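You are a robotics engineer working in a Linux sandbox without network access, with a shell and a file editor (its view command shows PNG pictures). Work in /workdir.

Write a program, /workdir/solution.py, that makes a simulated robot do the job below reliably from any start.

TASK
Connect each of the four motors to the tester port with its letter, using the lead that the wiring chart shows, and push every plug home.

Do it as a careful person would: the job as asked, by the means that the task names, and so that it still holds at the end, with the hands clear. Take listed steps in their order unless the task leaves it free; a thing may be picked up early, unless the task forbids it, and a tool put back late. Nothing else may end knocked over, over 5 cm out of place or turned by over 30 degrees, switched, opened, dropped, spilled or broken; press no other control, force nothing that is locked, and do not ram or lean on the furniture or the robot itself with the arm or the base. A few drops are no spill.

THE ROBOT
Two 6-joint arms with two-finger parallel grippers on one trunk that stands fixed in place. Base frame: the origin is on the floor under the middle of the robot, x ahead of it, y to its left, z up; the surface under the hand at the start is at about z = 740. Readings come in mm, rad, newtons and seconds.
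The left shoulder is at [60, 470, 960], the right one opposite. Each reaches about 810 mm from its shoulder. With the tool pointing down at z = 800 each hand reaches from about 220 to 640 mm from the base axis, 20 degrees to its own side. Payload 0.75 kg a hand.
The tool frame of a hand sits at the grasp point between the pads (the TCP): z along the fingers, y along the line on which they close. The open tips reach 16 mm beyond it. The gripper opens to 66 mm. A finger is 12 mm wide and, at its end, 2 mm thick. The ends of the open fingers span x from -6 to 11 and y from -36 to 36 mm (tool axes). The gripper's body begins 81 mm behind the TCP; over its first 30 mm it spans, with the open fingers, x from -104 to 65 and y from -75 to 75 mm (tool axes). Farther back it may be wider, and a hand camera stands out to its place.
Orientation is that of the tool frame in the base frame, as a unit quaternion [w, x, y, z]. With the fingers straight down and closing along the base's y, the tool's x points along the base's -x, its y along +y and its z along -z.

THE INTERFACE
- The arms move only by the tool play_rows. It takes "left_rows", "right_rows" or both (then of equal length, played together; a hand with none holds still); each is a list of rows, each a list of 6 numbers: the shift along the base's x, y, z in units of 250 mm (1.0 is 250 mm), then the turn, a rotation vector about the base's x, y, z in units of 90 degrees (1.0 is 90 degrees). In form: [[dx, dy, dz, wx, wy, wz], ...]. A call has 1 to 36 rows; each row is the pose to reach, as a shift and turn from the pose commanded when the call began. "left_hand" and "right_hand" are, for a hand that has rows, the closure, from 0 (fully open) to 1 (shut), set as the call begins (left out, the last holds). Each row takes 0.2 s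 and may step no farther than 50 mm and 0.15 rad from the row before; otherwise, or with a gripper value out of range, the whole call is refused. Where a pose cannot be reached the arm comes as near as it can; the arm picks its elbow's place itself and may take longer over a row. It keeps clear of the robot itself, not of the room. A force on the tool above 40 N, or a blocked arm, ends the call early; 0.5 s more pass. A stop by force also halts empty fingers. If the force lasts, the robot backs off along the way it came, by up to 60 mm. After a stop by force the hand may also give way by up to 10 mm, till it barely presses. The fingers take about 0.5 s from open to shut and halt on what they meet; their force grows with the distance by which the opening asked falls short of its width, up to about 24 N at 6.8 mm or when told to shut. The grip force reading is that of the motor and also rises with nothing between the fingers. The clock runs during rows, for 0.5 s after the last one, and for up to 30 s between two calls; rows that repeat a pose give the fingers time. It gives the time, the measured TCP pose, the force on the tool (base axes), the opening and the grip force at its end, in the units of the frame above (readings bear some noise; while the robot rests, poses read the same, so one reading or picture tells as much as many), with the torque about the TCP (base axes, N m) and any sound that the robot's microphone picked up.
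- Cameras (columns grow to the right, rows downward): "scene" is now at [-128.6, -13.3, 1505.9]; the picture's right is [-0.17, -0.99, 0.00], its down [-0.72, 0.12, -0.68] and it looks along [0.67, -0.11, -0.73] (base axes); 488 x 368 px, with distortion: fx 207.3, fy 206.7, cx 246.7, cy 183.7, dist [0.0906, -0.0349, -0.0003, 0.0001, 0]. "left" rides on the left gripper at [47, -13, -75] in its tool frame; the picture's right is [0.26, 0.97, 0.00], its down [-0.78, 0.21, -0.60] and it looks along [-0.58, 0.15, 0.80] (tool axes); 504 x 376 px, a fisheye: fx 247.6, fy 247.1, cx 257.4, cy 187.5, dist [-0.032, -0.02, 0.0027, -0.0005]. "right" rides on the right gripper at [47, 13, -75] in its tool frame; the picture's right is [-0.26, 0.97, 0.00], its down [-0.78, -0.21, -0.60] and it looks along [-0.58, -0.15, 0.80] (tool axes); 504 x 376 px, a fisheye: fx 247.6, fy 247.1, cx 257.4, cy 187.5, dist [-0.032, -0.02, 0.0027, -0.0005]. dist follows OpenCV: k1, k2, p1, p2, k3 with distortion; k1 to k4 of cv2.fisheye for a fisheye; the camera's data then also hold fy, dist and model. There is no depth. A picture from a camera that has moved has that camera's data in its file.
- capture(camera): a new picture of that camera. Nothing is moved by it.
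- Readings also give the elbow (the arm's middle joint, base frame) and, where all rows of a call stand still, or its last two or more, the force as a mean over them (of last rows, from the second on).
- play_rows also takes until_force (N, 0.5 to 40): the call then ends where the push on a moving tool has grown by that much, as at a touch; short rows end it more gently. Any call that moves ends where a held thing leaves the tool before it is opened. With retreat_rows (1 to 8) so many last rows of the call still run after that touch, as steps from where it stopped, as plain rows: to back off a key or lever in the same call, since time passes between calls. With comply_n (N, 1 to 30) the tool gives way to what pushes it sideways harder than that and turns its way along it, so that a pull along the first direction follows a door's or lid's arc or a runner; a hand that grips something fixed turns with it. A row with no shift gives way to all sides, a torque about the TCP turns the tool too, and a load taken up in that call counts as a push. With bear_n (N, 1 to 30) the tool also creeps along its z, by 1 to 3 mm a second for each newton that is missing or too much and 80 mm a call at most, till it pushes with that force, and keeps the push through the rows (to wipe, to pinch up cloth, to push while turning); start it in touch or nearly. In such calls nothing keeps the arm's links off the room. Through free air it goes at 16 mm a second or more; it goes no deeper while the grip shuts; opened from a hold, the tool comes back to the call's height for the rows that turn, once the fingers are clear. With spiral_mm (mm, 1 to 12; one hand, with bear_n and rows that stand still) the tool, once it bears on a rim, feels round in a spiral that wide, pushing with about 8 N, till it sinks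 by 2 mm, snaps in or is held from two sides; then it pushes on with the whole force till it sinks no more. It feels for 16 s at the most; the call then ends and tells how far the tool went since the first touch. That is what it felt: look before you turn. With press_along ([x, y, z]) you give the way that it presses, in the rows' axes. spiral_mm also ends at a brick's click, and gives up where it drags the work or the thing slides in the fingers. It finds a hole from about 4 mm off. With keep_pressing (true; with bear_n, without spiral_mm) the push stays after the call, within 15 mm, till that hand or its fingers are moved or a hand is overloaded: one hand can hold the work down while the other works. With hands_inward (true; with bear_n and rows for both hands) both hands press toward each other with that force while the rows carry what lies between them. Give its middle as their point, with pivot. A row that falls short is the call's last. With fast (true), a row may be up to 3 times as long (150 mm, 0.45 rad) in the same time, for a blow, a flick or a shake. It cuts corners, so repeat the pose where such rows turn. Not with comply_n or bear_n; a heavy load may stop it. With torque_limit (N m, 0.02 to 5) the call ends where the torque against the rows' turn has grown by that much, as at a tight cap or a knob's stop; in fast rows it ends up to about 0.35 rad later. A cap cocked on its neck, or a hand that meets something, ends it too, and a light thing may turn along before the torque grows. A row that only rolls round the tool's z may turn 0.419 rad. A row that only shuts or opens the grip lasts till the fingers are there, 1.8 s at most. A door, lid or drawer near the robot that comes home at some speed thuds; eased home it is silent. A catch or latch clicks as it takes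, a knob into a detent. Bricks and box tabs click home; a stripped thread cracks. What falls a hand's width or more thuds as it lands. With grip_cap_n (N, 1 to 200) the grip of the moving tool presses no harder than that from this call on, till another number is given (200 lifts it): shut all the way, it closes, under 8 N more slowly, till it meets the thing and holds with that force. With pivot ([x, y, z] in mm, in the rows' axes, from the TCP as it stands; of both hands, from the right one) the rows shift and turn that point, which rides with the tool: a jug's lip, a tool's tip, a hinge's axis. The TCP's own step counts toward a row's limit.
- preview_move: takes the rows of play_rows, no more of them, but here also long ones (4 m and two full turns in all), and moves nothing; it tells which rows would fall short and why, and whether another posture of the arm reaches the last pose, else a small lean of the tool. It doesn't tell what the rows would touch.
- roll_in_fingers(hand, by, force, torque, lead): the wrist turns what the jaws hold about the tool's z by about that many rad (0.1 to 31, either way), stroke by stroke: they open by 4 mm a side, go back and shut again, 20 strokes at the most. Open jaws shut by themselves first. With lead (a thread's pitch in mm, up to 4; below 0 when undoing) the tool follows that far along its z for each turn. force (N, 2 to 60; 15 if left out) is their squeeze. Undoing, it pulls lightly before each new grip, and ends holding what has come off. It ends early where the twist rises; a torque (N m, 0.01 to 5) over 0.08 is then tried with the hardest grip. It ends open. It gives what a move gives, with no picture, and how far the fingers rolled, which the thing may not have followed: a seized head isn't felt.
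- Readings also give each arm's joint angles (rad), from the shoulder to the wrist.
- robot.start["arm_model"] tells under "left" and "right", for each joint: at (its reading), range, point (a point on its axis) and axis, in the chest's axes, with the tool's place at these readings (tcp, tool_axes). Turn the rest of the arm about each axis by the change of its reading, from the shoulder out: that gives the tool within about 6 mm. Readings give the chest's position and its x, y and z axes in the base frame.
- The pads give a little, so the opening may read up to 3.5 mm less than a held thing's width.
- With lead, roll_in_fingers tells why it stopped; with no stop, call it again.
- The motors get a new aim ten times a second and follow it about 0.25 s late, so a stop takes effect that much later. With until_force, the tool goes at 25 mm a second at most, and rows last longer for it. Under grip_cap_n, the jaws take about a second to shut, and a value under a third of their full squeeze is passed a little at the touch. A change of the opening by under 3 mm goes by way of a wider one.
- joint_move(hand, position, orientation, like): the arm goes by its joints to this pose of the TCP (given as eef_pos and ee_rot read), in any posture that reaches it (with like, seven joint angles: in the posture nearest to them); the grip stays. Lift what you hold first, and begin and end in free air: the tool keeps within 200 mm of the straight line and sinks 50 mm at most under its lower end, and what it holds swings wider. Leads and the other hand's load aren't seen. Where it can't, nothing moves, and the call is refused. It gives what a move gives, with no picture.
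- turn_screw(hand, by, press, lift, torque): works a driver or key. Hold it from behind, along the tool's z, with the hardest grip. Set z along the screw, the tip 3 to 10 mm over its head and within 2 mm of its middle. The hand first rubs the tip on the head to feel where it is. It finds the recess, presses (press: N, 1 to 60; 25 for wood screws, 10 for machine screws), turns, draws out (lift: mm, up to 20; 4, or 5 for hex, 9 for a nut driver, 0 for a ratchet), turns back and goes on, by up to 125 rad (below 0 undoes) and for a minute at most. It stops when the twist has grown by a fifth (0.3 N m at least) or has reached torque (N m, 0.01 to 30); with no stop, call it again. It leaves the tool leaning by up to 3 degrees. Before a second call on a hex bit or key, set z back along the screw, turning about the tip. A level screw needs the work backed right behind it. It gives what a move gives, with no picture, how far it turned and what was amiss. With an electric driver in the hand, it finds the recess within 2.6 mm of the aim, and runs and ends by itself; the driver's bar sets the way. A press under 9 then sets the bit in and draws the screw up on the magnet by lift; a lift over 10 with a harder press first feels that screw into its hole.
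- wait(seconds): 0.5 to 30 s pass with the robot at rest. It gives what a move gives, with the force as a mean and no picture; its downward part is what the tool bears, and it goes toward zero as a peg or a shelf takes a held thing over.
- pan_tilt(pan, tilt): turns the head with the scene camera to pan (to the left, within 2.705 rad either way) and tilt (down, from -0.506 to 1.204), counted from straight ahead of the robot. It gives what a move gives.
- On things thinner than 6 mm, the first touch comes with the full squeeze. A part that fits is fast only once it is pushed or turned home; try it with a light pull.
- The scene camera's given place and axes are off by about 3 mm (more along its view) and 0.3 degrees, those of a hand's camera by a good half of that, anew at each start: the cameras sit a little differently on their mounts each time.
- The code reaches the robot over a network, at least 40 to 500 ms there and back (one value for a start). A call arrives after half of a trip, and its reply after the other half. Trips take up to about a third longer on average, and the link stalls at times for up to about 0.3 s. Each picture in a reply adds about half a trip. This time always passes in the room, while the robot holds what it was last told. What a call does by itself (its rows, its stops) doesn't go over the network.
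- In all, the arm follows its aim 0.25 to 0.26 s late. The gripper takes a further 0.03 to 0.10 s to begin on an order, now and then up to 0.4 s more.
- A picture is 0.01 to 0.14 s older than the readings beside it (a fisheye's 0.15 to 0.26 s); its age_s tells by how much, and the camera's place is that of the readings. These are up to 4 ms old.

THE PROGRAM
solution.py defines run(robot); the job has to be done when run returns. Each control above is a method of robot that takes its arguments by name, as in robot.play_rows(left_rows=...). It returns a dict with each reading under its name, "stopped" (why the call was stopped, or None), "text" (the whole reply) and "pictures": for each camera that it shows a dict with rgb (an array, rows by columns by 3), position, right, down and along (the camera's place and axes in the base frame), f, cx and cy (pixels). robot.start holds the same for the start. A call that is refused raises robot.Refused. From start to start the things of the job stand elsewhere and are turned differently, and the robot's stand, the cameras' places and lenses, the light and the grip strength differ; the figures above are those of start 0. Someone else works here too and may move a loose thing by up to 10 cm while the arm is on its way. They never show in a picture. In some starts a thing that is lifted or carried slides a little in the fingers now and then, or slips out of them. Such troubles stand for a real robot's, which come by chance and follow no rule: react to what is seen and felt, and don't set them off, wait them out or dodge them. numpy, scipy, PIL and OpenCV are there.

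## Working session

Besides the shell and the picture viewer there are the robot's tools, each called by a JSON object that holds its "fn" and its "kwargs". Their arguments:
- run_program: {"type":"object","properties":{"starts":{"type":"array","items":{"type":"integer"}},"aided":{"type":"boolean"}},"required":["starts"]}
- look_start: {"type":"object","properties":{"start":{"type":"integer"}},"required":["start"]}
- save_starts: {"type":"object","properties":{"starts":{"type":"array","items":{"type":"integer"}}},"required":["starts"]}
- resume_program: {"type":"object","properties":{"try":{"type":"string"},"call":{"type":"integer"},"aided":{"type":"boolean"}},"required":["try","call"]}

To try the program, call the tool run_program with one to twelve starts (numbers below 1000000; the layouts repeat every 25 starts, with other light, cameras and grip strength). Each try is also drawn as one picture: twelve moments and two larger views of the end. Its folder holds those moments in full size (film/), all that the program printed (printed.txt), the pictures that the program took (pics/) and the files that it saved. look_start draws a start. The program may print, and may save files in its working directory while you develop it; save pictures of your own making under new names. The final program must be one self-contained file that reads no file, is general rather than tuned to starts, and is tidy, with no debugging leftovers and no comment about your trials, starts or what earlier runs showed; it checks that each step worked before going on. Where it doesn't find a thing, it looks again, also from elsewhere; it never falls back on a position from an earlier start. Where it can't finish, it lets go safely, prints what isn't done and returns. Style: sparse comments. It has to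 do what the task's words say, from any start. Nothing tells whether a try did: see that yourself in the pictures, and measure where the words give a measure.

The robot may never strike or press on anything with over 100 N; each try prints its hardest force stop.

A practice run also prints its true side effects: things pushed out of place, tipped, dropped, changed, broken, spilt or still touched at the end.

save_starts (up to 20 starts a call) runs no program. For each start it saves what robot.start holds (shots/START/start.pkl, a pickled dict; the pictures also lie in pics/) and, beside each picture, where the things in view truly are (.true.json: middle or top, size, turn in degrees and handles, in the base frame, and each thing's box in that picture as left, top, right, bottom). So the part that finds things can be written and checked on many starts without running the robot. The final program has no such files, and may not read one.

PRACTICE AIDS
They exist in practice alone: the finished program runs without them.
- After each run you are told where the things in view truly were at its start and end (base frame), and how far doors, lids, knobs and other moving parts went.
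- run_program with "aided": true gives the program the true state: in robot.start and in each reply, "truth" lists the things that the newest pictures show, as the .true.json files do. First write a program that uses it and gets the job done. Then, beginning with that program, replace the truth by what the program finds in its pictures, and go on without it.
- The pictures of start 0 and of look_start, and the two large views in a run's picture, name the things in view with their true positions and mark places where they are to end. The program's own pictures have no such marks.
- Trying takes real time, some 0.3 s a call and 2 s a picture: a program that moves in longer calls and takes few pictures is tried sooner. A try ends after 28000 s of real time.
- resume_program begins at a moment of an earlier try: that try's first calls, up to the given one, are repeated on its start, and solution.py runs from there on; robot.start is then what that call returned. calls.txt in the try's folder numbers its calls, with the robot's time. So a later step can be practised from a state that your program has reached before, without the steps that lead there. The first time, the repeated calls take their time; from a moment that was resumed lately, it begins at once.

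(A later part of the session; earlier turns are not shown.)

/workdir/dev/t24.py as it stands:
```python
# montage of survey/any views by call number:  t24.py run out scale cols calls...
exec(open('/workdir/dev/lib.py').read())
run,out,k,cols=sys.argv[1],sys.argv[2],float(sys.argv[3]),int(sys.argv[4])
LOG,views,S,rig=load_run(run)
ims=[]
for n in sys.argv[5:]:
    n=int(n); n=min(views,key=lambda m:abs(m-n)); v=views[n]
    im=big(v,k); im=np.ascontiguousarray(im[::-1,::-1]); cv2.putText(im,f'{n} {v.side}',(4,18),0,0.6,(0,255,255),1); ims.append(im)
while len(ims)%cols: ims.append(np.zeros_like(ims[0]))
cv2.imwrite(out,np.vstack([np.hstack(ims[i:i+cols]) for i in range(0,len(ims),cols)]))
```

```bash
cd /workdir && sed -n '/^\[244 /,/^\[296 /p' runs/057_start25/trace.txt | cut -c1-220; python3 dev/t24.py 057_start25 /tmp/m.png 1.4 2 81 87 106 114; cat dev/t63.py; python3 dev/t63.py 057 | tail -70
```

```text
[244 455s] STEP red  [379, -98, 746, -52] left (36, 0, 0) port X None
[246 463s]   fix left 7 [ 0.5  1.8 -1.   0.4  0.   0. ]
[246 463s]   fit 76 [-1.3 -0.   0.5 -1.3  1.2  0.9] at [378.9 -94.5 746.5] []
[246 463s]   crowding 20
[248 467s]   approach [0.9] [ 0.1 -0.9  1.4] F [-2.9  5.9  3.6]
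[249 468s]   stay {'opening': 0} opening 15.8 moved [-0.9 -1.   0.5]
[253 477s]   fix left 2 [-0.9 -2.4 -0.1 -0.6  0.1 -0.1]
[253 477s]   fit 60 [-1.1  0.3 -5.4  0.2  0.2  2.3] at [518.8  50.  828.4] []
[255 479s]   fix left 3 [-0.   0.3 -0.3  0.1  0.  -0.1]
[255 479s]   fit 61 [-0.4  0.1  0.2 -1.1 -0.1  1.1] at [538.7  55.  800.1] []
[259 482s]   approach [1.0, 0.3] [ 0.1 -0.3 -0. ] F [-4.8  5.7  2.5]
[260 498s]   ! play_rows ['the left tool went since the first touch: [-1.5, -3.0, -8.0]', 'stopped in row 3 (left hand): it sank and bears again, or is held from two sides; the commanded pose is now the measured one']
[260 498s]   stay {'bear_n': 15, 'spiral_mm': 4} opening 15.8 moved [  0.9  -5.1 -10. ]
[263 500s]   fix left 5 [ 1.  -0.4 -0.7 -0.  -0.  -0.1]
[263 500s]   fit 32 [-6.6 -0.5  1.2  1.3 11.1 -4.3] at [513.1  54.1 830.4] []
[263 500s] >> red lead: the plug does not sit in the fingers as it should
[266 510s]   stay {'opening': 26} opening 25.6 moved [ 0.5 -0.4  0.3]
[269 515s]   fix left 5 [-0.5 -0.2  0.4 -0.1  0.1 -0.1]
[270 515s]   fix right 8 [-0.2  0.1 -0.   0.   0.   0. ]
[270 515s]   bench red [(0.94, [374, -98, 746, -116])] []
[271 515s] STEP red  [374, -98, 746, -116] left (41, 8, 0) port X None
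[273 523s]   fix left 2 [-2.  -0.5  0.2  0.1  0.2 -0.2]
[273 523s]   fit 66 [ 0.1  0.3 -0.4 -0.1  0.7  2.4] at [374.6 -99.2 745.6] []
[273 523s]   crowding 0
[275 526s]   approach [1.3] [-0.4 -1.2  2. ] F [-5.7  7.3  2.9]
[276 528s]   stay {'opening': 0} opening 16.0 moved [ 1.4 -1.3  0.2]
[279 535s]   fix left 4 [-0.1  0.3  0.1 -0.2  0.1  0.1]
[279 535s]   fit 60 [-3.5  0.3 -1.9 -0.6 -1.2  1. ] at [518.2  53.5 832. ] []
[281 536s]   fix left 3 [ 0.1  0.5 -0.6  0.1  0.  -0. ]
[281 536s]   fit 59 [-0.4 -0.1  0.3  1.3 -0.   0.2] at [539.2  55.6 799.1] []
[285 540s]   approach [0.6, 0.3] [ 0.2 -0.2  0. ] F [-4.6  5.   2.9]
[286 554s]   ! play_rows ['the left tool went since the first touch: [-4.9, -0.3, -8.0]', 'heard: snap', 'stopped in row 3 (left hand): it sank and bears again, or is held from two sides; the commanded pose is now the me
[286 554s]   stay {'bear_n': 15, 'spiral_mm': 4} opening 15.8 moved [ -2.7  -1.9 -10.1]
[287 556s]   stay {'opening': 26} opening 25.8 moved [ 0.  -0.1  0.1]
[290 558s]   fix left 7 [ 0.6 -0.6  0.5  0.1 -0.2 -0.2]
[290 558s]   out red [539.  53. 783.] -0.3 []
[294 565s]   fix left 6 [-1.1  0.6 -0.3  0.1  0.3  0. ]
[295 565s]   fix right 6 [ 0.1 -0.1  0.1  0.  -0.  -0. ]
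[295 565s]   bench blue [(0.93, [293, -176, 746, -79]), (0.92, [252, 204, 746, 101])] []
[296 565s] STEP blue  [293, -176, 746, -79] right (35, 0, 0) motor Z [298, -226, 791, -84]
import re,sys,glob,collections
import numpy as np
rows=[]
for pat in sys.argv[1:]:
  for d in sorted(glob.glob(f'/workdir/runs/{pat}*')):
    step=None; prev=''; pend=None; fixes=[]
    for l in open(d+'/trace.txt'):
        m=re.match(r'\[(\d+) (\d+)s\] (.*)',l)
        if not m: continue
        n,t,x=m.groups(); x=x.strip()
        if x.startswith('STEP'):
            k=re.match(r'STEP (\w)\w+ (\w*) *\[.*?\] (\w)\w+ \((.*?)\) (\w+ ?\w?)',x); step=(k[3].upper(),k[5],k[4]); tries=0
        if x.startswith('fix'): fixes.append(int(x.split()[2]))
        if x.startswith('approach'):
            k=re.match(r'approach \[(.*?)\] \[(.*?)\]',x); ap=np.array(k[2].split(),float)
        if 'since the first touch' in x and prev.startswith('approach'):
            went=np.array(re.search(r'touch: \[(.*?)\]',x)[1].split(','),float); tries+=1; pend=(went,'snap' in x,t)
        elif x.startswith('stay') and pend:
            moved=np.array(re.search(r'moved \[(.*?)\]',x)[1].split(),float)
            rows.append((step[1],step[0],d.split('/')[-1].replace('start',''),n,step[2],tries,fixes[-1],ap,moved-pend[0],pend[0],pend[1],int(t)-t0)); pend=None
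        if not pend: t0=int(t)
        prev=x
np.set_printoptions(precision=1,suppress=True)
g=collections.defaultdict(list)
for r in rows: g[r[0],r[1]].append(r)
for k in sorted(g):
    v=g[k]; ok=[r for r in v if r[10]]; print(k,len(ok),'/',len(v),'pre',np.median([r[8] for r in ok],0),'sd',np.std([r[8] for r in ok],0),'went',np.median([r[9] for r in ok],0),'secs',sorted(r[11] for r in ok))
    for r in v:
        if not r[10]: print('     ',*r[2:7],'ap',r[7],'pre',r[8],'went',r[9])
('motor E', 'R') 7 / 7 pre [ 3.6  2.5 -0.2] sd [0.6 0.5 0.7] went [ 6.7 -0.6  0.3] secs [3, 5, 5, 5, 5, 6, 8]
('motor X', 'L') 7 / 7 pre [ 3.7 -2.5 -0.5] sd [0.8 0.4 0.3] went [6.2 0.1 0.3] secs [4, 5, 5, 6, 6, 6, 7]
('motor Y', 'L') 7 / 7 pre [ 3.4 -2.3 -0.8] sd [1.5 0.5 0.5] went [ 5.9 -0.4  0.3] secs [3, 4, 4, 6, 6, 6, 6]
('motor Z', 'R') 7 / 7 pre [ 4.   2.3 -0.3] sd [1.1 0.3 0.3] went [5.7 0.2 0.2] secs [4, 4, 5, 5, 5, 5, 5]
('port E', 'R') 7 / 7 pre [ 0.5  1.8 -2.8] sd [0.8 0.5 0.9] went [-0.1  0.  -6.7] secs [3, 5, 5, 6, 7, 7, 7]
('port X', 'L') 7 / 8 pre [ 1.5 -2.2 -3.2] sd [0.9 0.6 1.3] went [-4.  0. -8.] secs [4, 6, 6, 9, 9, 9, 14]
      057_25 260 36, 0, 0 1 3 ap [ 0.1 -0.3 -0. ] pre [ 2.4 -2.1 -2. ] went [-1.5 -3.  -8. ]
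('port Y', 'L') 6 / 8 pre [-0.1 -2.  -4.1] sd [0.8 0.6 0.9] went [-0.5 -0.4 -7.1] secs [4, 4, 6, 6, 7, 9]
      057_25 84 36, 0, 0 1 3 ap [0.3 0.  0.9] pre [ 1.9 -2.  -4.8] went [ 2.3 -0.9 -6.7]
      057_25 111 36, 8, 9 1 2 ap [-0.  -0.1  0.6] pre [ 1.8 -1.5 -2.2] went [-4.4  0.4 -1.3]
('port Y', 'R') 1 / 1 pre [ 0.7  2.5 -4.6] sd [0. 0. 0.] went [-0.5 -0.1 -6.5] secs [6]
('port Z', 'L') 3 / 3 pre [-0.4 -2.6 -5.5] sd [1.2 0.3 0.3] went [ 0.1  0.5 -6.9] secs [6, 7, 10]
('port Z', 'R') 4 / 5 pre [ 0.9  2.2 -2.2] sd [0.7 0.4 1.3] went [-0.3  0.4 -6.8] secs [4, 5, 6, 14]
      057_42 237 36, 0, 0 1 0 ap [ 0.1 -0.3 -0.2] pre [ 1.7  2.2 -1.1] went [ 1.2 -0.8 -0.4]
```

View /tmp/m.png

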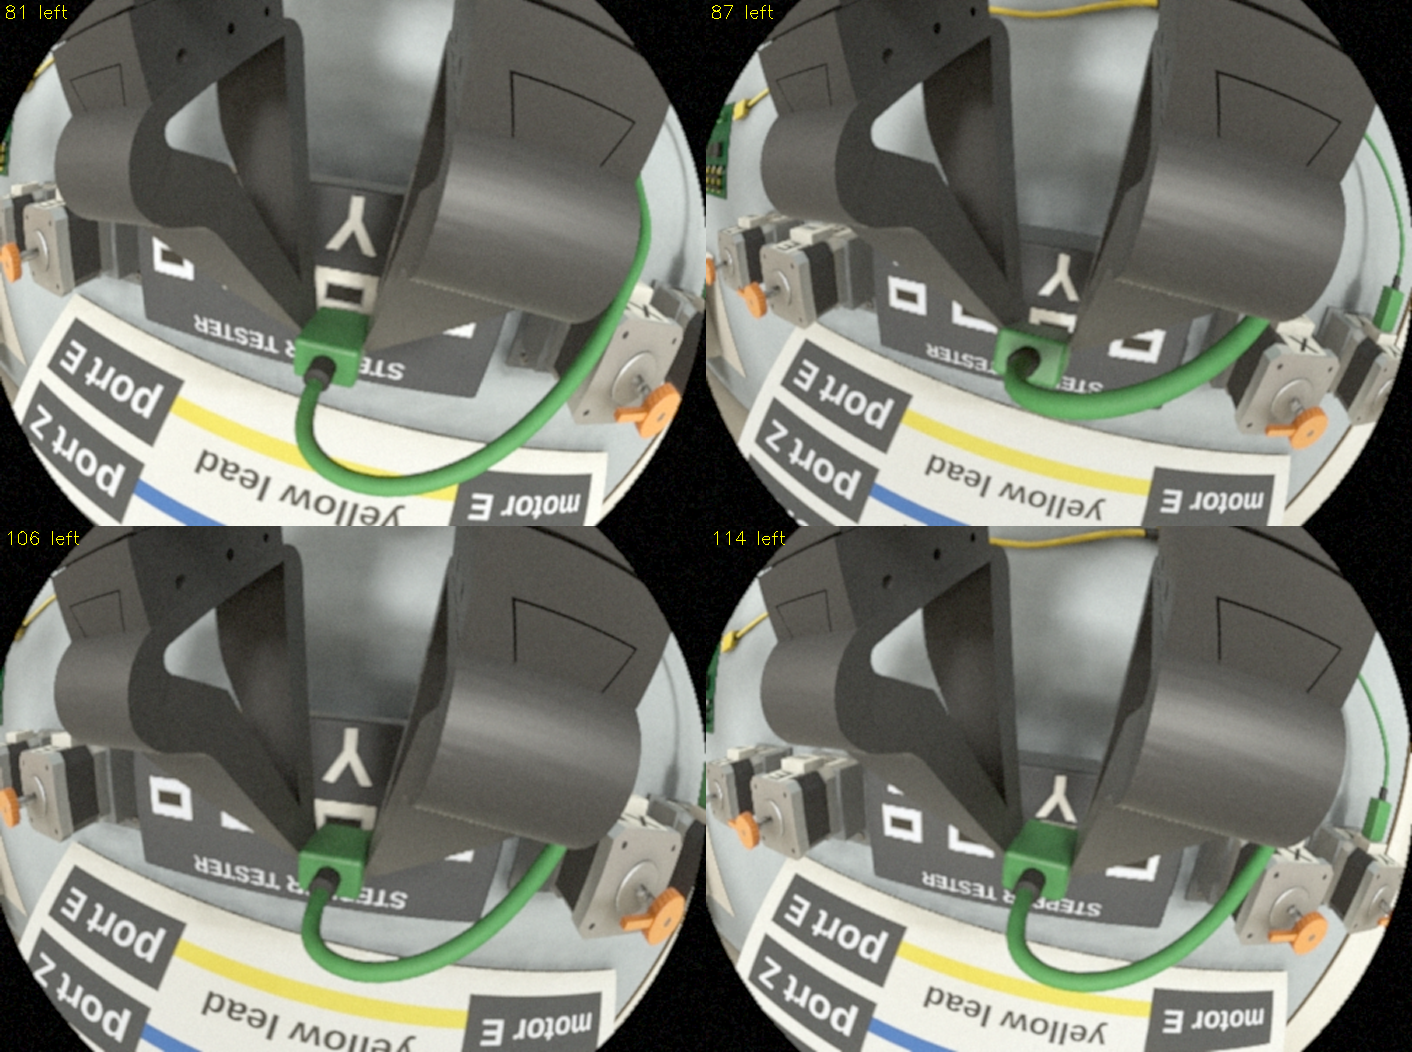

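```bash
cd /workdir && sed -e "s/        if not r\[10\]: print/        if k[0][0]=='p' and k[1]=='L': print/" -e "s/'went',r\[9\])/'went',r[9],'sum',r[8]+r[9],r[10],r[11])/" dev/t63.py > /tmp/t63b.py && python3 /tmp/t63b.py 047 056 057 | grep -v motor | cut -c1-150
```

```text
('port E', 'L') 2 / 5 pre [ 1.8 -1.5 -1.9] sd [0.  0.5 0. ] went [-4.2  2.5 -8.4] secs [9, 11]
      047_1 181 36, 0, 0 1 3 ap [0.  0.2 0.3] pre [ 1.7 -2.  -1.9] went [-4.5  1.4 -8.8] sum [ -2.8  -0.6 -10.7] True 9
      047_11 143 36, 0, 0 1 5 ap [-0.  -0.2  0.1] pre [ 1.6 -1.2 -2.9] went [ 0.7 -1.2 -0.3] sum [ 2.3 -2.4 -3.2] False 17
      047_11 157 36, 0, 0 2 4 ap [-0.3  0.2  0. ] pre [ 1.5 -1.9 -2.1] went [-2.5 -3.  -0.4] sum [-1.  -4.9 -2.5] False 18
      047_11 167 36, 0, 0 3 4 ap [ 0.1 -0.3  0.2] pre [ 1.6 -1.3 -2.3] went [ 0.9  0.7 -0.3] sum [ 2.5 -0.6 -2.6] False 18
      047_11 179 36, 0, 0 4 4 ap [-0.3 -0.2  0.1] pre [ 1.8 -1.  -1.9] went [-3.8  3.6 -8. ] sum [-2.   2.6 -9.9] True 11
('port E', 'R') 18 / 20 pre [ 0.9  2.  -3.2] sd [0.9 0.8 1.4] went [-0.1 -0.2 -7. ] secs [3, 4, 4, 4, 5, 5, 5, 6, 6, 6, 6, 7, 7, 7, 7, 8, 9, 10]
('port X', 'L') 17 / 18 pre [ 0.5 -1.9 -3.7] sd [0.9 0.7 1.3] went [-1.5  0.6 -7.8] secs [4, 6, 6, 6, 6, 6, 7, 7, 7, 7, 8, 8, 9, 9, 9, 10, 14]
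      047_1 323 36, 0, 0 1 2 ap [-0.7 -0.5  0.1] pre [ 0.3 -1.5 -1.9] went [-0.5  1.1 -7.5] sum [-0.2 -0.4 -9.4] True 6
      047_11 244 36, 0, 0 1 2 ap [ 0.2 -0.2  0.3] pre [ 0.9 -1.8 -5.1] went [-2.   3.5 -8.2] sum [ -1.1   1.7 -13.3] True 10
      047_15 290 36, 8, 0 1 2 ap [ 0.1 -0.3  0.3] pre [ 0.6 -0.1 -3.8] went [-2.2  2.3 -7.9] sum [ -1.6   2.2 -11.7] True 6
      047_6 224 41, 8, 0 1 4 ap [-0.1  0.3  1. ] pre [ 0.5 -1.9 -3.4] went [-1.4  1.7 -7.8] sum [ -0.9  -0.2 -11.2] True 8
      056_10 252 36, 0, 0 1 2 ap [-0.   0.3  0.2] pre [-0.8 -2.2 -5. ] went [ 0.1  1.1 -7.4] sum [ -0.7  -1.1 -12.4] True 6
      056_2 207 36, 0, 0 1 3 ap [-0.3  0.1  0.2] pre [ 0.4 -1.6 -5.5] went [-0.1  0.6 -5.6] sum [  0.3  -1.  -11.1] True 7
      056_3 183 36, 0, 0 1 3 ap [ 0.6  0.4 -0.1] pre [-0.5 -2.7 -3.7] went [-0.2  1.3 -7. ] sum [ -0.7  -1.4 -10.7] True 8
      056_4 294 36, 0, 0 1 2 ap [-0.2 -0.1  0.8] pre [-0.3 -1.8 -6.5] went [-1.5  1.1 -7.5] sum [ -1.8  -0.7 -14. ] True 7
      056_5 186 36, 0, 0 1 3 ap [0.  0.  0.2] pre [ 0.  -3.  -3.2] went [-0.3  0.5 -6.1] sum [-0.3 -2.5 -9.3] True 7
      056_8 360 36, 0, 0 1 1 ap [ 0.  -0.3  0.2] pre [ 2.1 -2.  -3.4] went [-4.5  0.6 -8.2] sum [ -2.4  -1.4 -11.6] True 7
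      057_25 260 36, 0, 0 1 3 ap [ 0.1 -0.3 -0. ] pre [ 2.4 -2.1 -2. ] went [-1.5 -3.  -8. ] sum [  0.9  -5.1 -10. ] False 16
      057_25 286 41, 8, 0 1 3 ap [ 0.2 -0.2  0. ] pre [ 2.2 -1.6 -2.1] went [-4.9 -0.3 -8. ] sum [ -2.7  -1.9 -10.1] True 14
      057_33 235 36, 0, 0 1 2 ap [0.2 0.3 0.3] pre [ 1.6 -1.9 -2.9] went [-4.   0.  -8.2] sum [ -2.4  -1.9 -11.1] True 6
      057_37 196 36, 0, 0 1 2 ap [0.3 0.1 1.3] pre [ 1.7 -3.5 -3.7] went [-4.9  0.6 -8.4] sum [ -3.2  -2.9 -12.1] True 9
      057_41 231 36, 0, 0 1 3 ap [-0.1 -0.1  1. ] pre [-0.4 -2.5 -5.2] went [-0.9  2.3 -7.4] sum [ -1.3  -0.2 -12.6] True 9
      057_42 314 36, -8, 0 1 2 ap [ 0.2  0.8 -0.7] pre [ 1.4 -1.8 -3.2] went [-5.   0.  -7.8] sum [ -3.6  -1.8 -11. ] True 9
      057_43 149 36, 0, 0 1 3 ap [ 0.1  0.3 -0.2] pre [-0.3 -2.7 -6.1] went [-0.3  0.1 -5.9] sum [ -0.6  -2.6 -12. ] True 4
      057_44 196 36, 0, 0 1 3 ap [0.3 0.1 0.2] pre [ 1.5 -2.2 -2.9] went [-3.5 -0.2 -8.2] sum [ -2.   -2.4 -11.1] True 6
('port X', 'R') 3 / 3 pre [-0.3  2.5 -2.6] sd [0.9 0.8 0.7] went [-0.5 -0.1 -6.3] secs [5, 6, 9]
('port Y', 'L') 16 / 18 pre [ 0.4 -1.9 -3.7] sd [0.7 0.6 1.2] went [-0.8  0.4 -7.4] secs [4, 4, 4, 5, 5, 5, 6, 6, 7, 7, 7, 9, 9, 9, 11, 16]
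      047_1 102 36, -8, 0 1 3 ap [-0.1 -0.   0.4] pre [ 1.7 -2.1 -0.9] went [-4.5  1.9 -8.1] sum [-2.8 -0.2 -9. ] True 16
      047_11 88 41, 8, 0 1 3 ap [-0.  -0.3  0.4] pre [ 1.1 -1.8 -3.4] went [-3.7  3.4 -7.9] sum [ -2.6   1.6 -11.3] True 9
      047_15 88 36, 0, 0 1 3 ap [-0.2  0.3  0.8] pre [ 0.6 -0.9 -3. ] went [-2.7  2.2 -8.4] sum [ -2.1   1.3 -11.4] True 5
      047_6 106 36, 0, 0 1 3 ap [-0.  -0.3  0. ] pre [ 0.4 -1.  -3.7] went [-1.9  1.7 -7.3] sum [ -1.5   0.7 -11. ] True 11
      056_10 93 36, 0, 0 1 3 ap [-0.2 -0.2  0.7] pre [-0.1 -2.7 -4.5] went [ 0.4  1.  -7.1] sum [  0.3  -1.7 -11.6] True 7
      056_2 83 36, 0, 0 1 3 ap [0.3 0.1 0.5] pre [-0.1 -2.6 -3. ] went [-0.5  1.3 -7.5] sum [ -0.6  -1.3 -10.5] True 7
      056_3 106 36, 0, 0 1 3 ap [-0.   0.   0.7] pre [ 0.2 -2.1 -4.4] went [-0.3  1.1 -6.8] sum [ -0.1  -1.  -11.2] True 5
      056_4 169 36, 0, 0 1 2 ap [-0.3 -0.2  0.4] pre [ 1.5 -1.4 -3.8] went [-5.1  0.2 -8.4] sum [ -3.6  -1.2 -12.2] True 9
      056_5 68 36, 0, 0 1 3 ap [-0.3 -0.3  0.7] pre [ 0.4 -2.3 -5.3] went [-0.1 -0.1 -5.7] sum [  0.3  -2.4 -11. ] True 4
      056_8 309 41, 0, 0 1 2 ap [-0.1 -0.   0.8] pre [ 0.8 -1.3 -2.5] went [-0.8 -0.8 -7.2] sum [ 0.  -2.1 -9.7] True 5
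      057_25 84 36, 0, 0 1 3 ap [0.3 0.  0.9] pre [ 1.9 -2.  -4.8] went [ 2.3 -0.9 -6.7] sum [  4.2  -2.9 -11.5] False 15
      057_25 111 36, 8, 9 1 2 ap [-0.  -0.1  0.6] pre [ 1.8 -1.5 -2.2] went [-4.4  0.4 -1.3] sum [-2.6 -1.1 -3.5] False 18
      057_25 121 36, 8, 9 2 2 ap [-0.2  0.2 -0.3] pre [ 1.4 -1.6 -3.7] went [-1.2 -0.6 -7.9] sum [  0.2  -2.2 -11.6] True 7
      057_33 98 36, 0, 0 1 2 ap [-0.1 -0.3  0.4] pre [-0.7 -2.4 -5.2] went [-0.3  0.5 -6.2] sum [ -1.   -1.9 -11.4] True 6
      057_41 107 36, 0, 0 1 2 ap [-0.3  0.3 -0.5] pre [-0.3 -2.5 -4.4] went [-0.3  0.3 -6.1] sum [ -0.6  -2.2 -10.5] True 6
      057_42 84 36, 0, 0 1 3 ap [ 0.2 -0.3  1. ] pre [ 0.  -1.6 -5.8] went [-1.1 -0.9 -8. ] sum [ -1.1  -2.5 -13.8] True 9
      057_43 93 36, 0, 0 1 4 ap [0.2 0.3 0.3] pre [-0.4 -3.1 -3.8] went [-0.2 -0.2 -6. ] sum [-0.6 -3.3 -9.8] True 4
      057_44 140 36, 0, 0 1 2 ap [-0.1  0.1 -0.4] pre [ 1.1 -1.5 -3.3] went [-0.7 -2.  -7.9] sum [  0.4  -3.5 -11.2] True 4
('port Y', 'R') 4 / 5 pre [ 0.7  2.5 -4.8] sd [0.3 0.5 1.6] went [-0.4 -0.1 -6.5] secs [4, 6, 6, 9]
('port Z', 'L') 7 / 7 pre [-0.2 -2.1 -4.5] sd [1.  0.5 1.4] went [ 0.   0.6 -7.1] secs [4, 5, 6, 7, 8, 9, 10]
      047_1 250 36, 0, 0 1 2 ap [ 0.3 -0.1  0. ] pre [ 1.4 -1.6 -2.9] went [-3.1  1.1 -7.6] sum [ -1.7  -0.5 -10.5] True 9
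      047_11 321 36, -8, 0 1 2 ap [-0.1  0.1 -0. ] pre [-0.5 -1.4 -1.7] went [ 0.9  1.9 -7.6] sum [ 0.4  0.5 -9.3] True 8
      056_2 256 36, -8, 0 1 1 ap [ 0.1 -0.1  1.6] pre [-0.2 -2.5 -4.5] went [ 0.   0.6 -6.6] sum [ -0.2  -1.9 -11.1] True 4
      056_8 410 36, 8, -9 1 1 ap [ 0.2 -0.1  0.7] pre [ 0.4 -1.9 -3.1] went [-0.2 -1.2 -7.1] sum [  0.2  -3.1 -10.2] True 5
      057_33 294 36, -8, 9 1 1 ap [-0.3 -0.2  1.2] pre [ 2.1 -2.1 -5.5] went [-5.1 -0.3 -8.2] sum [ -3.   -2.4 -13.7] True 10
      057_41 283 36, 0, 0 1 2 ap [-0.2  0.1  1.2] pre [-0.5 -2.6 -5. ] went [ 0.1  1.  -6.9] sum [ -0.4  -1.6 -11.9] True 7
      057_43 272 36, 0, 0 1 2 ap [ 0.1 -0.2  1.4] pre [-0.4 -2.7 -5.6] went [ 0.3  0.5 -6.6] sum [ -0.1  -2.2 -12.2] True 6
('port Z', 'R') 13 / 14 pre [ 0.4  2.2 -2.5] sd [0.9 0.7 0.9] went [-0.4 -0.2 -6.5] secs [4, 4, 5, 5, 5, 5, 6, 6, 6, 7, 9, 14, 14]
```

```bash
cd /workdir && sed -e "s/        if not r\[10\]: print/        if k[0][0]=='p' and k[1]=='R': print/" -e "s/print('     ',\*r\[2:7\],'ap',r\[7\],/print(' ',*r[2:4],r[5],/" -e "s/'went',r\[9\])/'went',r[9],r[10],r[11])/" dev/t63.py > /tmp/t63b.py && python3 /tmp/t63b.py 047 056 057 | grep -v "^(" | cut -c1-150
```

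```text
  047_13 73 1 pre [ 1.3  0.1 -0.5] went [-1.  -1.2 -7.6] True 6
  047_15 149 1 pre [ 2.7  1.8 -3.1] went [-0.2 -1.7 -0.5] False 18
  047_15 159 2 pre [ 2.5  0.7 -2.6] went [-5.1 -3.5 -8.5] True 9
  047_6 298 1 pre [ 1.8  1.8 -3.3] went [-4.  -2.1 -8.3] True 10
  056_10 179 1 pre [ 1.3  2.1 -3.6] went [ 1.5 -0.4 -6. ] True 5
  056_14 250 1 pre [ 1.6  2.1 -7.1] went [ 0.8  2.1 -7.8] True 4
  056_2 140 1 pre [ 2.3  1.8 -1.6] went [ 0.8 -0.6 -0.5] False 18
  056_2 150 2 pre [ 0.7  1.3 -3.1] went [-1.   0.3 -7.2] True 4
  056_3 240 1 pre [ 0.1  2.4 -1.6] went [ 0.2 -0.7 -7. ] True 6
  056_4 102 1 pre [ 2.2  2.1 -1.9] went [-3.4  0.4 -7.9] True 8
  056_5 130 1 pre [-0.4  2.1 -4.2] went [-0.1 -0.8 -6.5] True 6
  056_8 284 1 pre [-0.8  3.6 -4.3] went [ 0.  -0.7 -6.4] True 4
  056_9 358 1 pre [ 0.5  2.6 -3.4] went [ 0.4 -0.1 -6.2] True 7
  057_25 204 1 pre [ 0.5  2.5 -4.4] went [ 0.   0.  -6.2] True 6
  057_33 178 1 pre [ 1.5  1.3 -2.6] went [-2.   2.2 -7.8] True 7
  057_37 141 1 pre [ 1.2  1.5 -3.5] went [ 0.   2.  -7.1] True 3
  057_41 182 1 pre [-0.3  1.9 -2.8] went [-0.2 -0.6 -6.3] True 5
  057_42 165 1 pre [ 0.1  1.8 -2.6] went [-0.1 -0.7 -6.7] True 5
  057_43 209 1 pre [-0.3  2.1 -4. ] went [ 0.3  0.  -5.8] True 7
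  057_44 76 1 pre [ 1.7  0.7 -1.5] went [-0.9  2.7 -7.7] True 7
  047_13 271 1 pre [ 1.5  1.  -1.1] went [-2.9 -3.8 -8.5] True 9
  056_14 195 1 pre [-0.3  3.  -2.7] went [-0.5  0.1 -6.3] True 5
  056_9 162 1 pre [-0.4  2.5 -2.6] went [ 0.1 -0.1 -6. ] True 6
  047_13 131 1 pre [ 1.3  1.4 -1.5] went [-8.  -6.4 -0.9] False 13
  047_13 143 2 pre [ 1.3  1.4 -2.3] went [-4.5 -3.8 -8.7] True 9
  056_14 123 1 pre [ 0.4  2.8 -6.9] went [-0.3  0.2 -5.9] True 4
  056_9 239 1 pre [ 0.7  2.5 -4.9] went [ 0.1  0.  -6.4] True 6
  057_37 78 1 pre [ 0.7  2.5 -4.6] went [-0.5 -0.1 -6.5] True 6
  047_13 207 1 pre [ 1.6  1.5 -1.2] went [-3.1 -3.7 -8.3] True 9
  047_15 344 1 pre [ 2.6  0.5 -2.8] went [-3.4 -4.3 -8.4] True 14
  047_6 353 1 pre [ 0.7  2.  -2.1] went [-1.8 -1.8 -7.8] True 7
  056_10 314 1 pre [ 0.1  2.2 -2.2] went [ 0.2 -0.7 -6.5] True 5
  056_14 306 1 pre [ 0.6  3.  -3. ] went [-0.5  0.1 -6. ] True 6
  056_3 292 1 pre [-0.1  2.1 -3.4] went [ 0.   0.  -5.8] True 5
  056_4 244 1 pre [ 0.   2.9 -1.8] went [-0.4  0.1 -6. ] True 4
  056_5 240 1 pre [-0.4  2.8 -3.2] went [-0.5 -0.4 -6.4] True 5
  056_9 410 1 pre [ 0.3  2.6 -2.8] went [ 0.  -0.2 -6.1] True 6
  057_25 339 1 pre [ 1.9  1.8 -1.9] went [-2.1  1.9 -7.8] True 14
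  057_37 243 1 pre [ 1.4  2.3 -2.5] went [-0.3  0.3 -6.7] True 5
  057_42 237 1 pre [ 1.7  2.2 -1.1] went [ 1.2 -0.8 -0.4] False 17
  057_42 247 2 pre [ 0.3  2.1 -5. ] went [ 0.  -0.2 -5.5] True 6
  057_44 250 1 pre [ 0.4  3.  -1.8] went [-0.4  0.5 -6.9] True 4
```

```bash
cd /workdir && grep -h ">> " runs/0[3-5]*/trace.txt | sed 's/^\[[^]]*\] >> //; s/\(red\|green\|blue\|yellow\) lead/L/; s/[0-9.]\+/N/g' | grep -v "^chart\|^motor\|^port" | cut -c1-110 | sort | uniq -c | sort -rn | head -30; grep -n "edgewise\|on_edge\|start=\|reaches=\|fit_plug(" src/*.py | cut -c1-170
```

```text
     44 L: it cannot be taken as it lies
     27 L: the fingers closed to N mm
     13 L: the plug does not sit in the fingers as it should
     11 L: it is no longer where it was seen
      7 L: the plug has shifted too far in the fingers
      6 L: it found no way there; nothing moved
      4 stopping: too many tries have failed
      3 L: no longer home in motor X
      3 L: no longer home in motor E
      2 no motor is connected
      2 L: the right hand fell short of its goal
      2 L: stopped in row N (right hand): the force on the tool passed its limit at N N (the readings are from after t
      2 L: stopped in row N (left hand): the held thing left the tool; the commanded pose is now the measured one
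      2 L: no longer home in motor Y
      1 while backing out: stopped in row N (left hand): the held thing left the tool; the commanded pose is now the m
      1 stopping: the wiring chart could not be read
      1 stopping: the left camera does not recognise the rig
      1 stopping: no remaining plug can be found or reached
      1 L: the plug did not go into port Y
      1 L: the left hand fell short of its goal
      1 L: stopped in row N (right hand): the held thing left the tool; the commanded pose is now the measured one
      1 L: no longer home in port Z
      1 L: no longer home in port Y
      1 L: no longer home in port X
      1 L: no longer home in port E
      1 L: no longer home in motor Z
src/d_plug.py:11:def lying(place, heading, on_edge=False):
src/d_plug.py:12:    R = rot(Z * heading) @ rot(X * np.pi / 2 * on_edge)
src/d_plug.py:13:    return Pose((place[0], place[1], TABLE + (8.5 if on_edge else 6.0)), R)
src/d_plug.py:65:def find_plugs(view, colour, low, high, edgewise=False):
src/d_plug.py:76:        def trial(place, heading, on_edge, slack):
src/d_plug.py:77:            pose = lying(place, heading, on_edge) @ Pose(4.5 * X)
src/d_plug.py:80:            return score, view.on_level(view.project(middle) + shift, middle[2]), heading, on_edge
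src/d_plug.py:82:        score, place, heading, on_edge = max(
src/d_plug.py:83:            (trial(best[1], best[2] + h * DEG, e, 4) for h in range(-12, 13, 4) for e in range(1 + edgewise)),
src/d_plug.py:85:        pose = lying(place, heading, on_edge) @ Pose(4.5 * X)
src/d_plug.py:112:def fit_plug(view, colour, prior, spread, start=None, reaches=(7, 4, 3)):
src/f_room.py:39:    pose, length = fit_plug(view, colour, found[0][1], (5, 5, 1.5, 1, 1, 8))
src/f_room.py:46:    pose, length = fit_plug(view, colour, home, (4, 0.5, 0.5, 2, 2, 2))
src/f_room.py:50:    askew, length = fit_plug(view, colour, home, (4, 2, 1, 2, 4, 9))
src/z_job.py:241:        pose, length = fit_plug(view, colour, arm.pose @ grip.inv(), (3, 2, 3, 4, 6, 3))
```

```bash
cd /workdir && grep -H "stopping\|found no way\|left the tool; " runs/0[3-5]*/trace.txt | grep ">>" | cut -c1-150; cp -r src /tmp/src_057
```

```text
runs/032_start9/trace.txt:[17 32s] >> stopping: the left camera does not recognise the rig
runs/033_start2/trace.txt:[145 287s] >> yellow lead: it found no way there; nothing moved
runs/033_start2/trace.txt:[164 328s] >> yellow lead: it found no way there; nothing moved
runs/033_start9/trace.txt:[209 380s] >> green lead: it found no way there; nothing moved
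runs/033_start9/trace.txt:[345 608s] >> red lead: it found no way there; nothing moved
runs/033_start9/trace.txt:[367 652s] >> red lead: it found no way there; nothing moved
runs/033_start9/trace.txt:[385 693s] >> red lead: it found no way there; nothing moved
runs/036_start11/trace.txt:[483 920s] >> while backing out: stopped in row 4 (left hand): the held thing left the tool; the commanded pose is now the 
runs/036_start11/trace.txt:[901 1838s] >> stopping: too many tries have failed
runs/036_start15/trace.txt:[931 1956s] >> stopping: too many tries have failed
runs/036_start16/trace.txt:[937 1865s] >> stopping: no remaining plug can be found or reached
runs/036_start19/trace.txt:[966 1868s] >> stopping: too many tries have failed
runs/043_start1/trace.txt:[378 708s] >> red lead: stopped in row 1 (left hand): the held thing left the tool; the commanded pose is now the measured o
runs/043_start11/trace.txt:[1052 2068s] >> stopping: too many tries have failed
runs/047_start15/trace.txt:[176 351s] >> red lead: stopped in row 10 (left hand): the held thing left the tool; the commanded pose is now the measured
runs/056_start9/trace.txt:[319 573s] >> yellow lead: stopped in row 2 (right hand): the held thing left the tool; the commanded pose is now the measur
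runs/057_start32/trace.txt:[28 60s] >> stopping: the wiring chart could not be read
```

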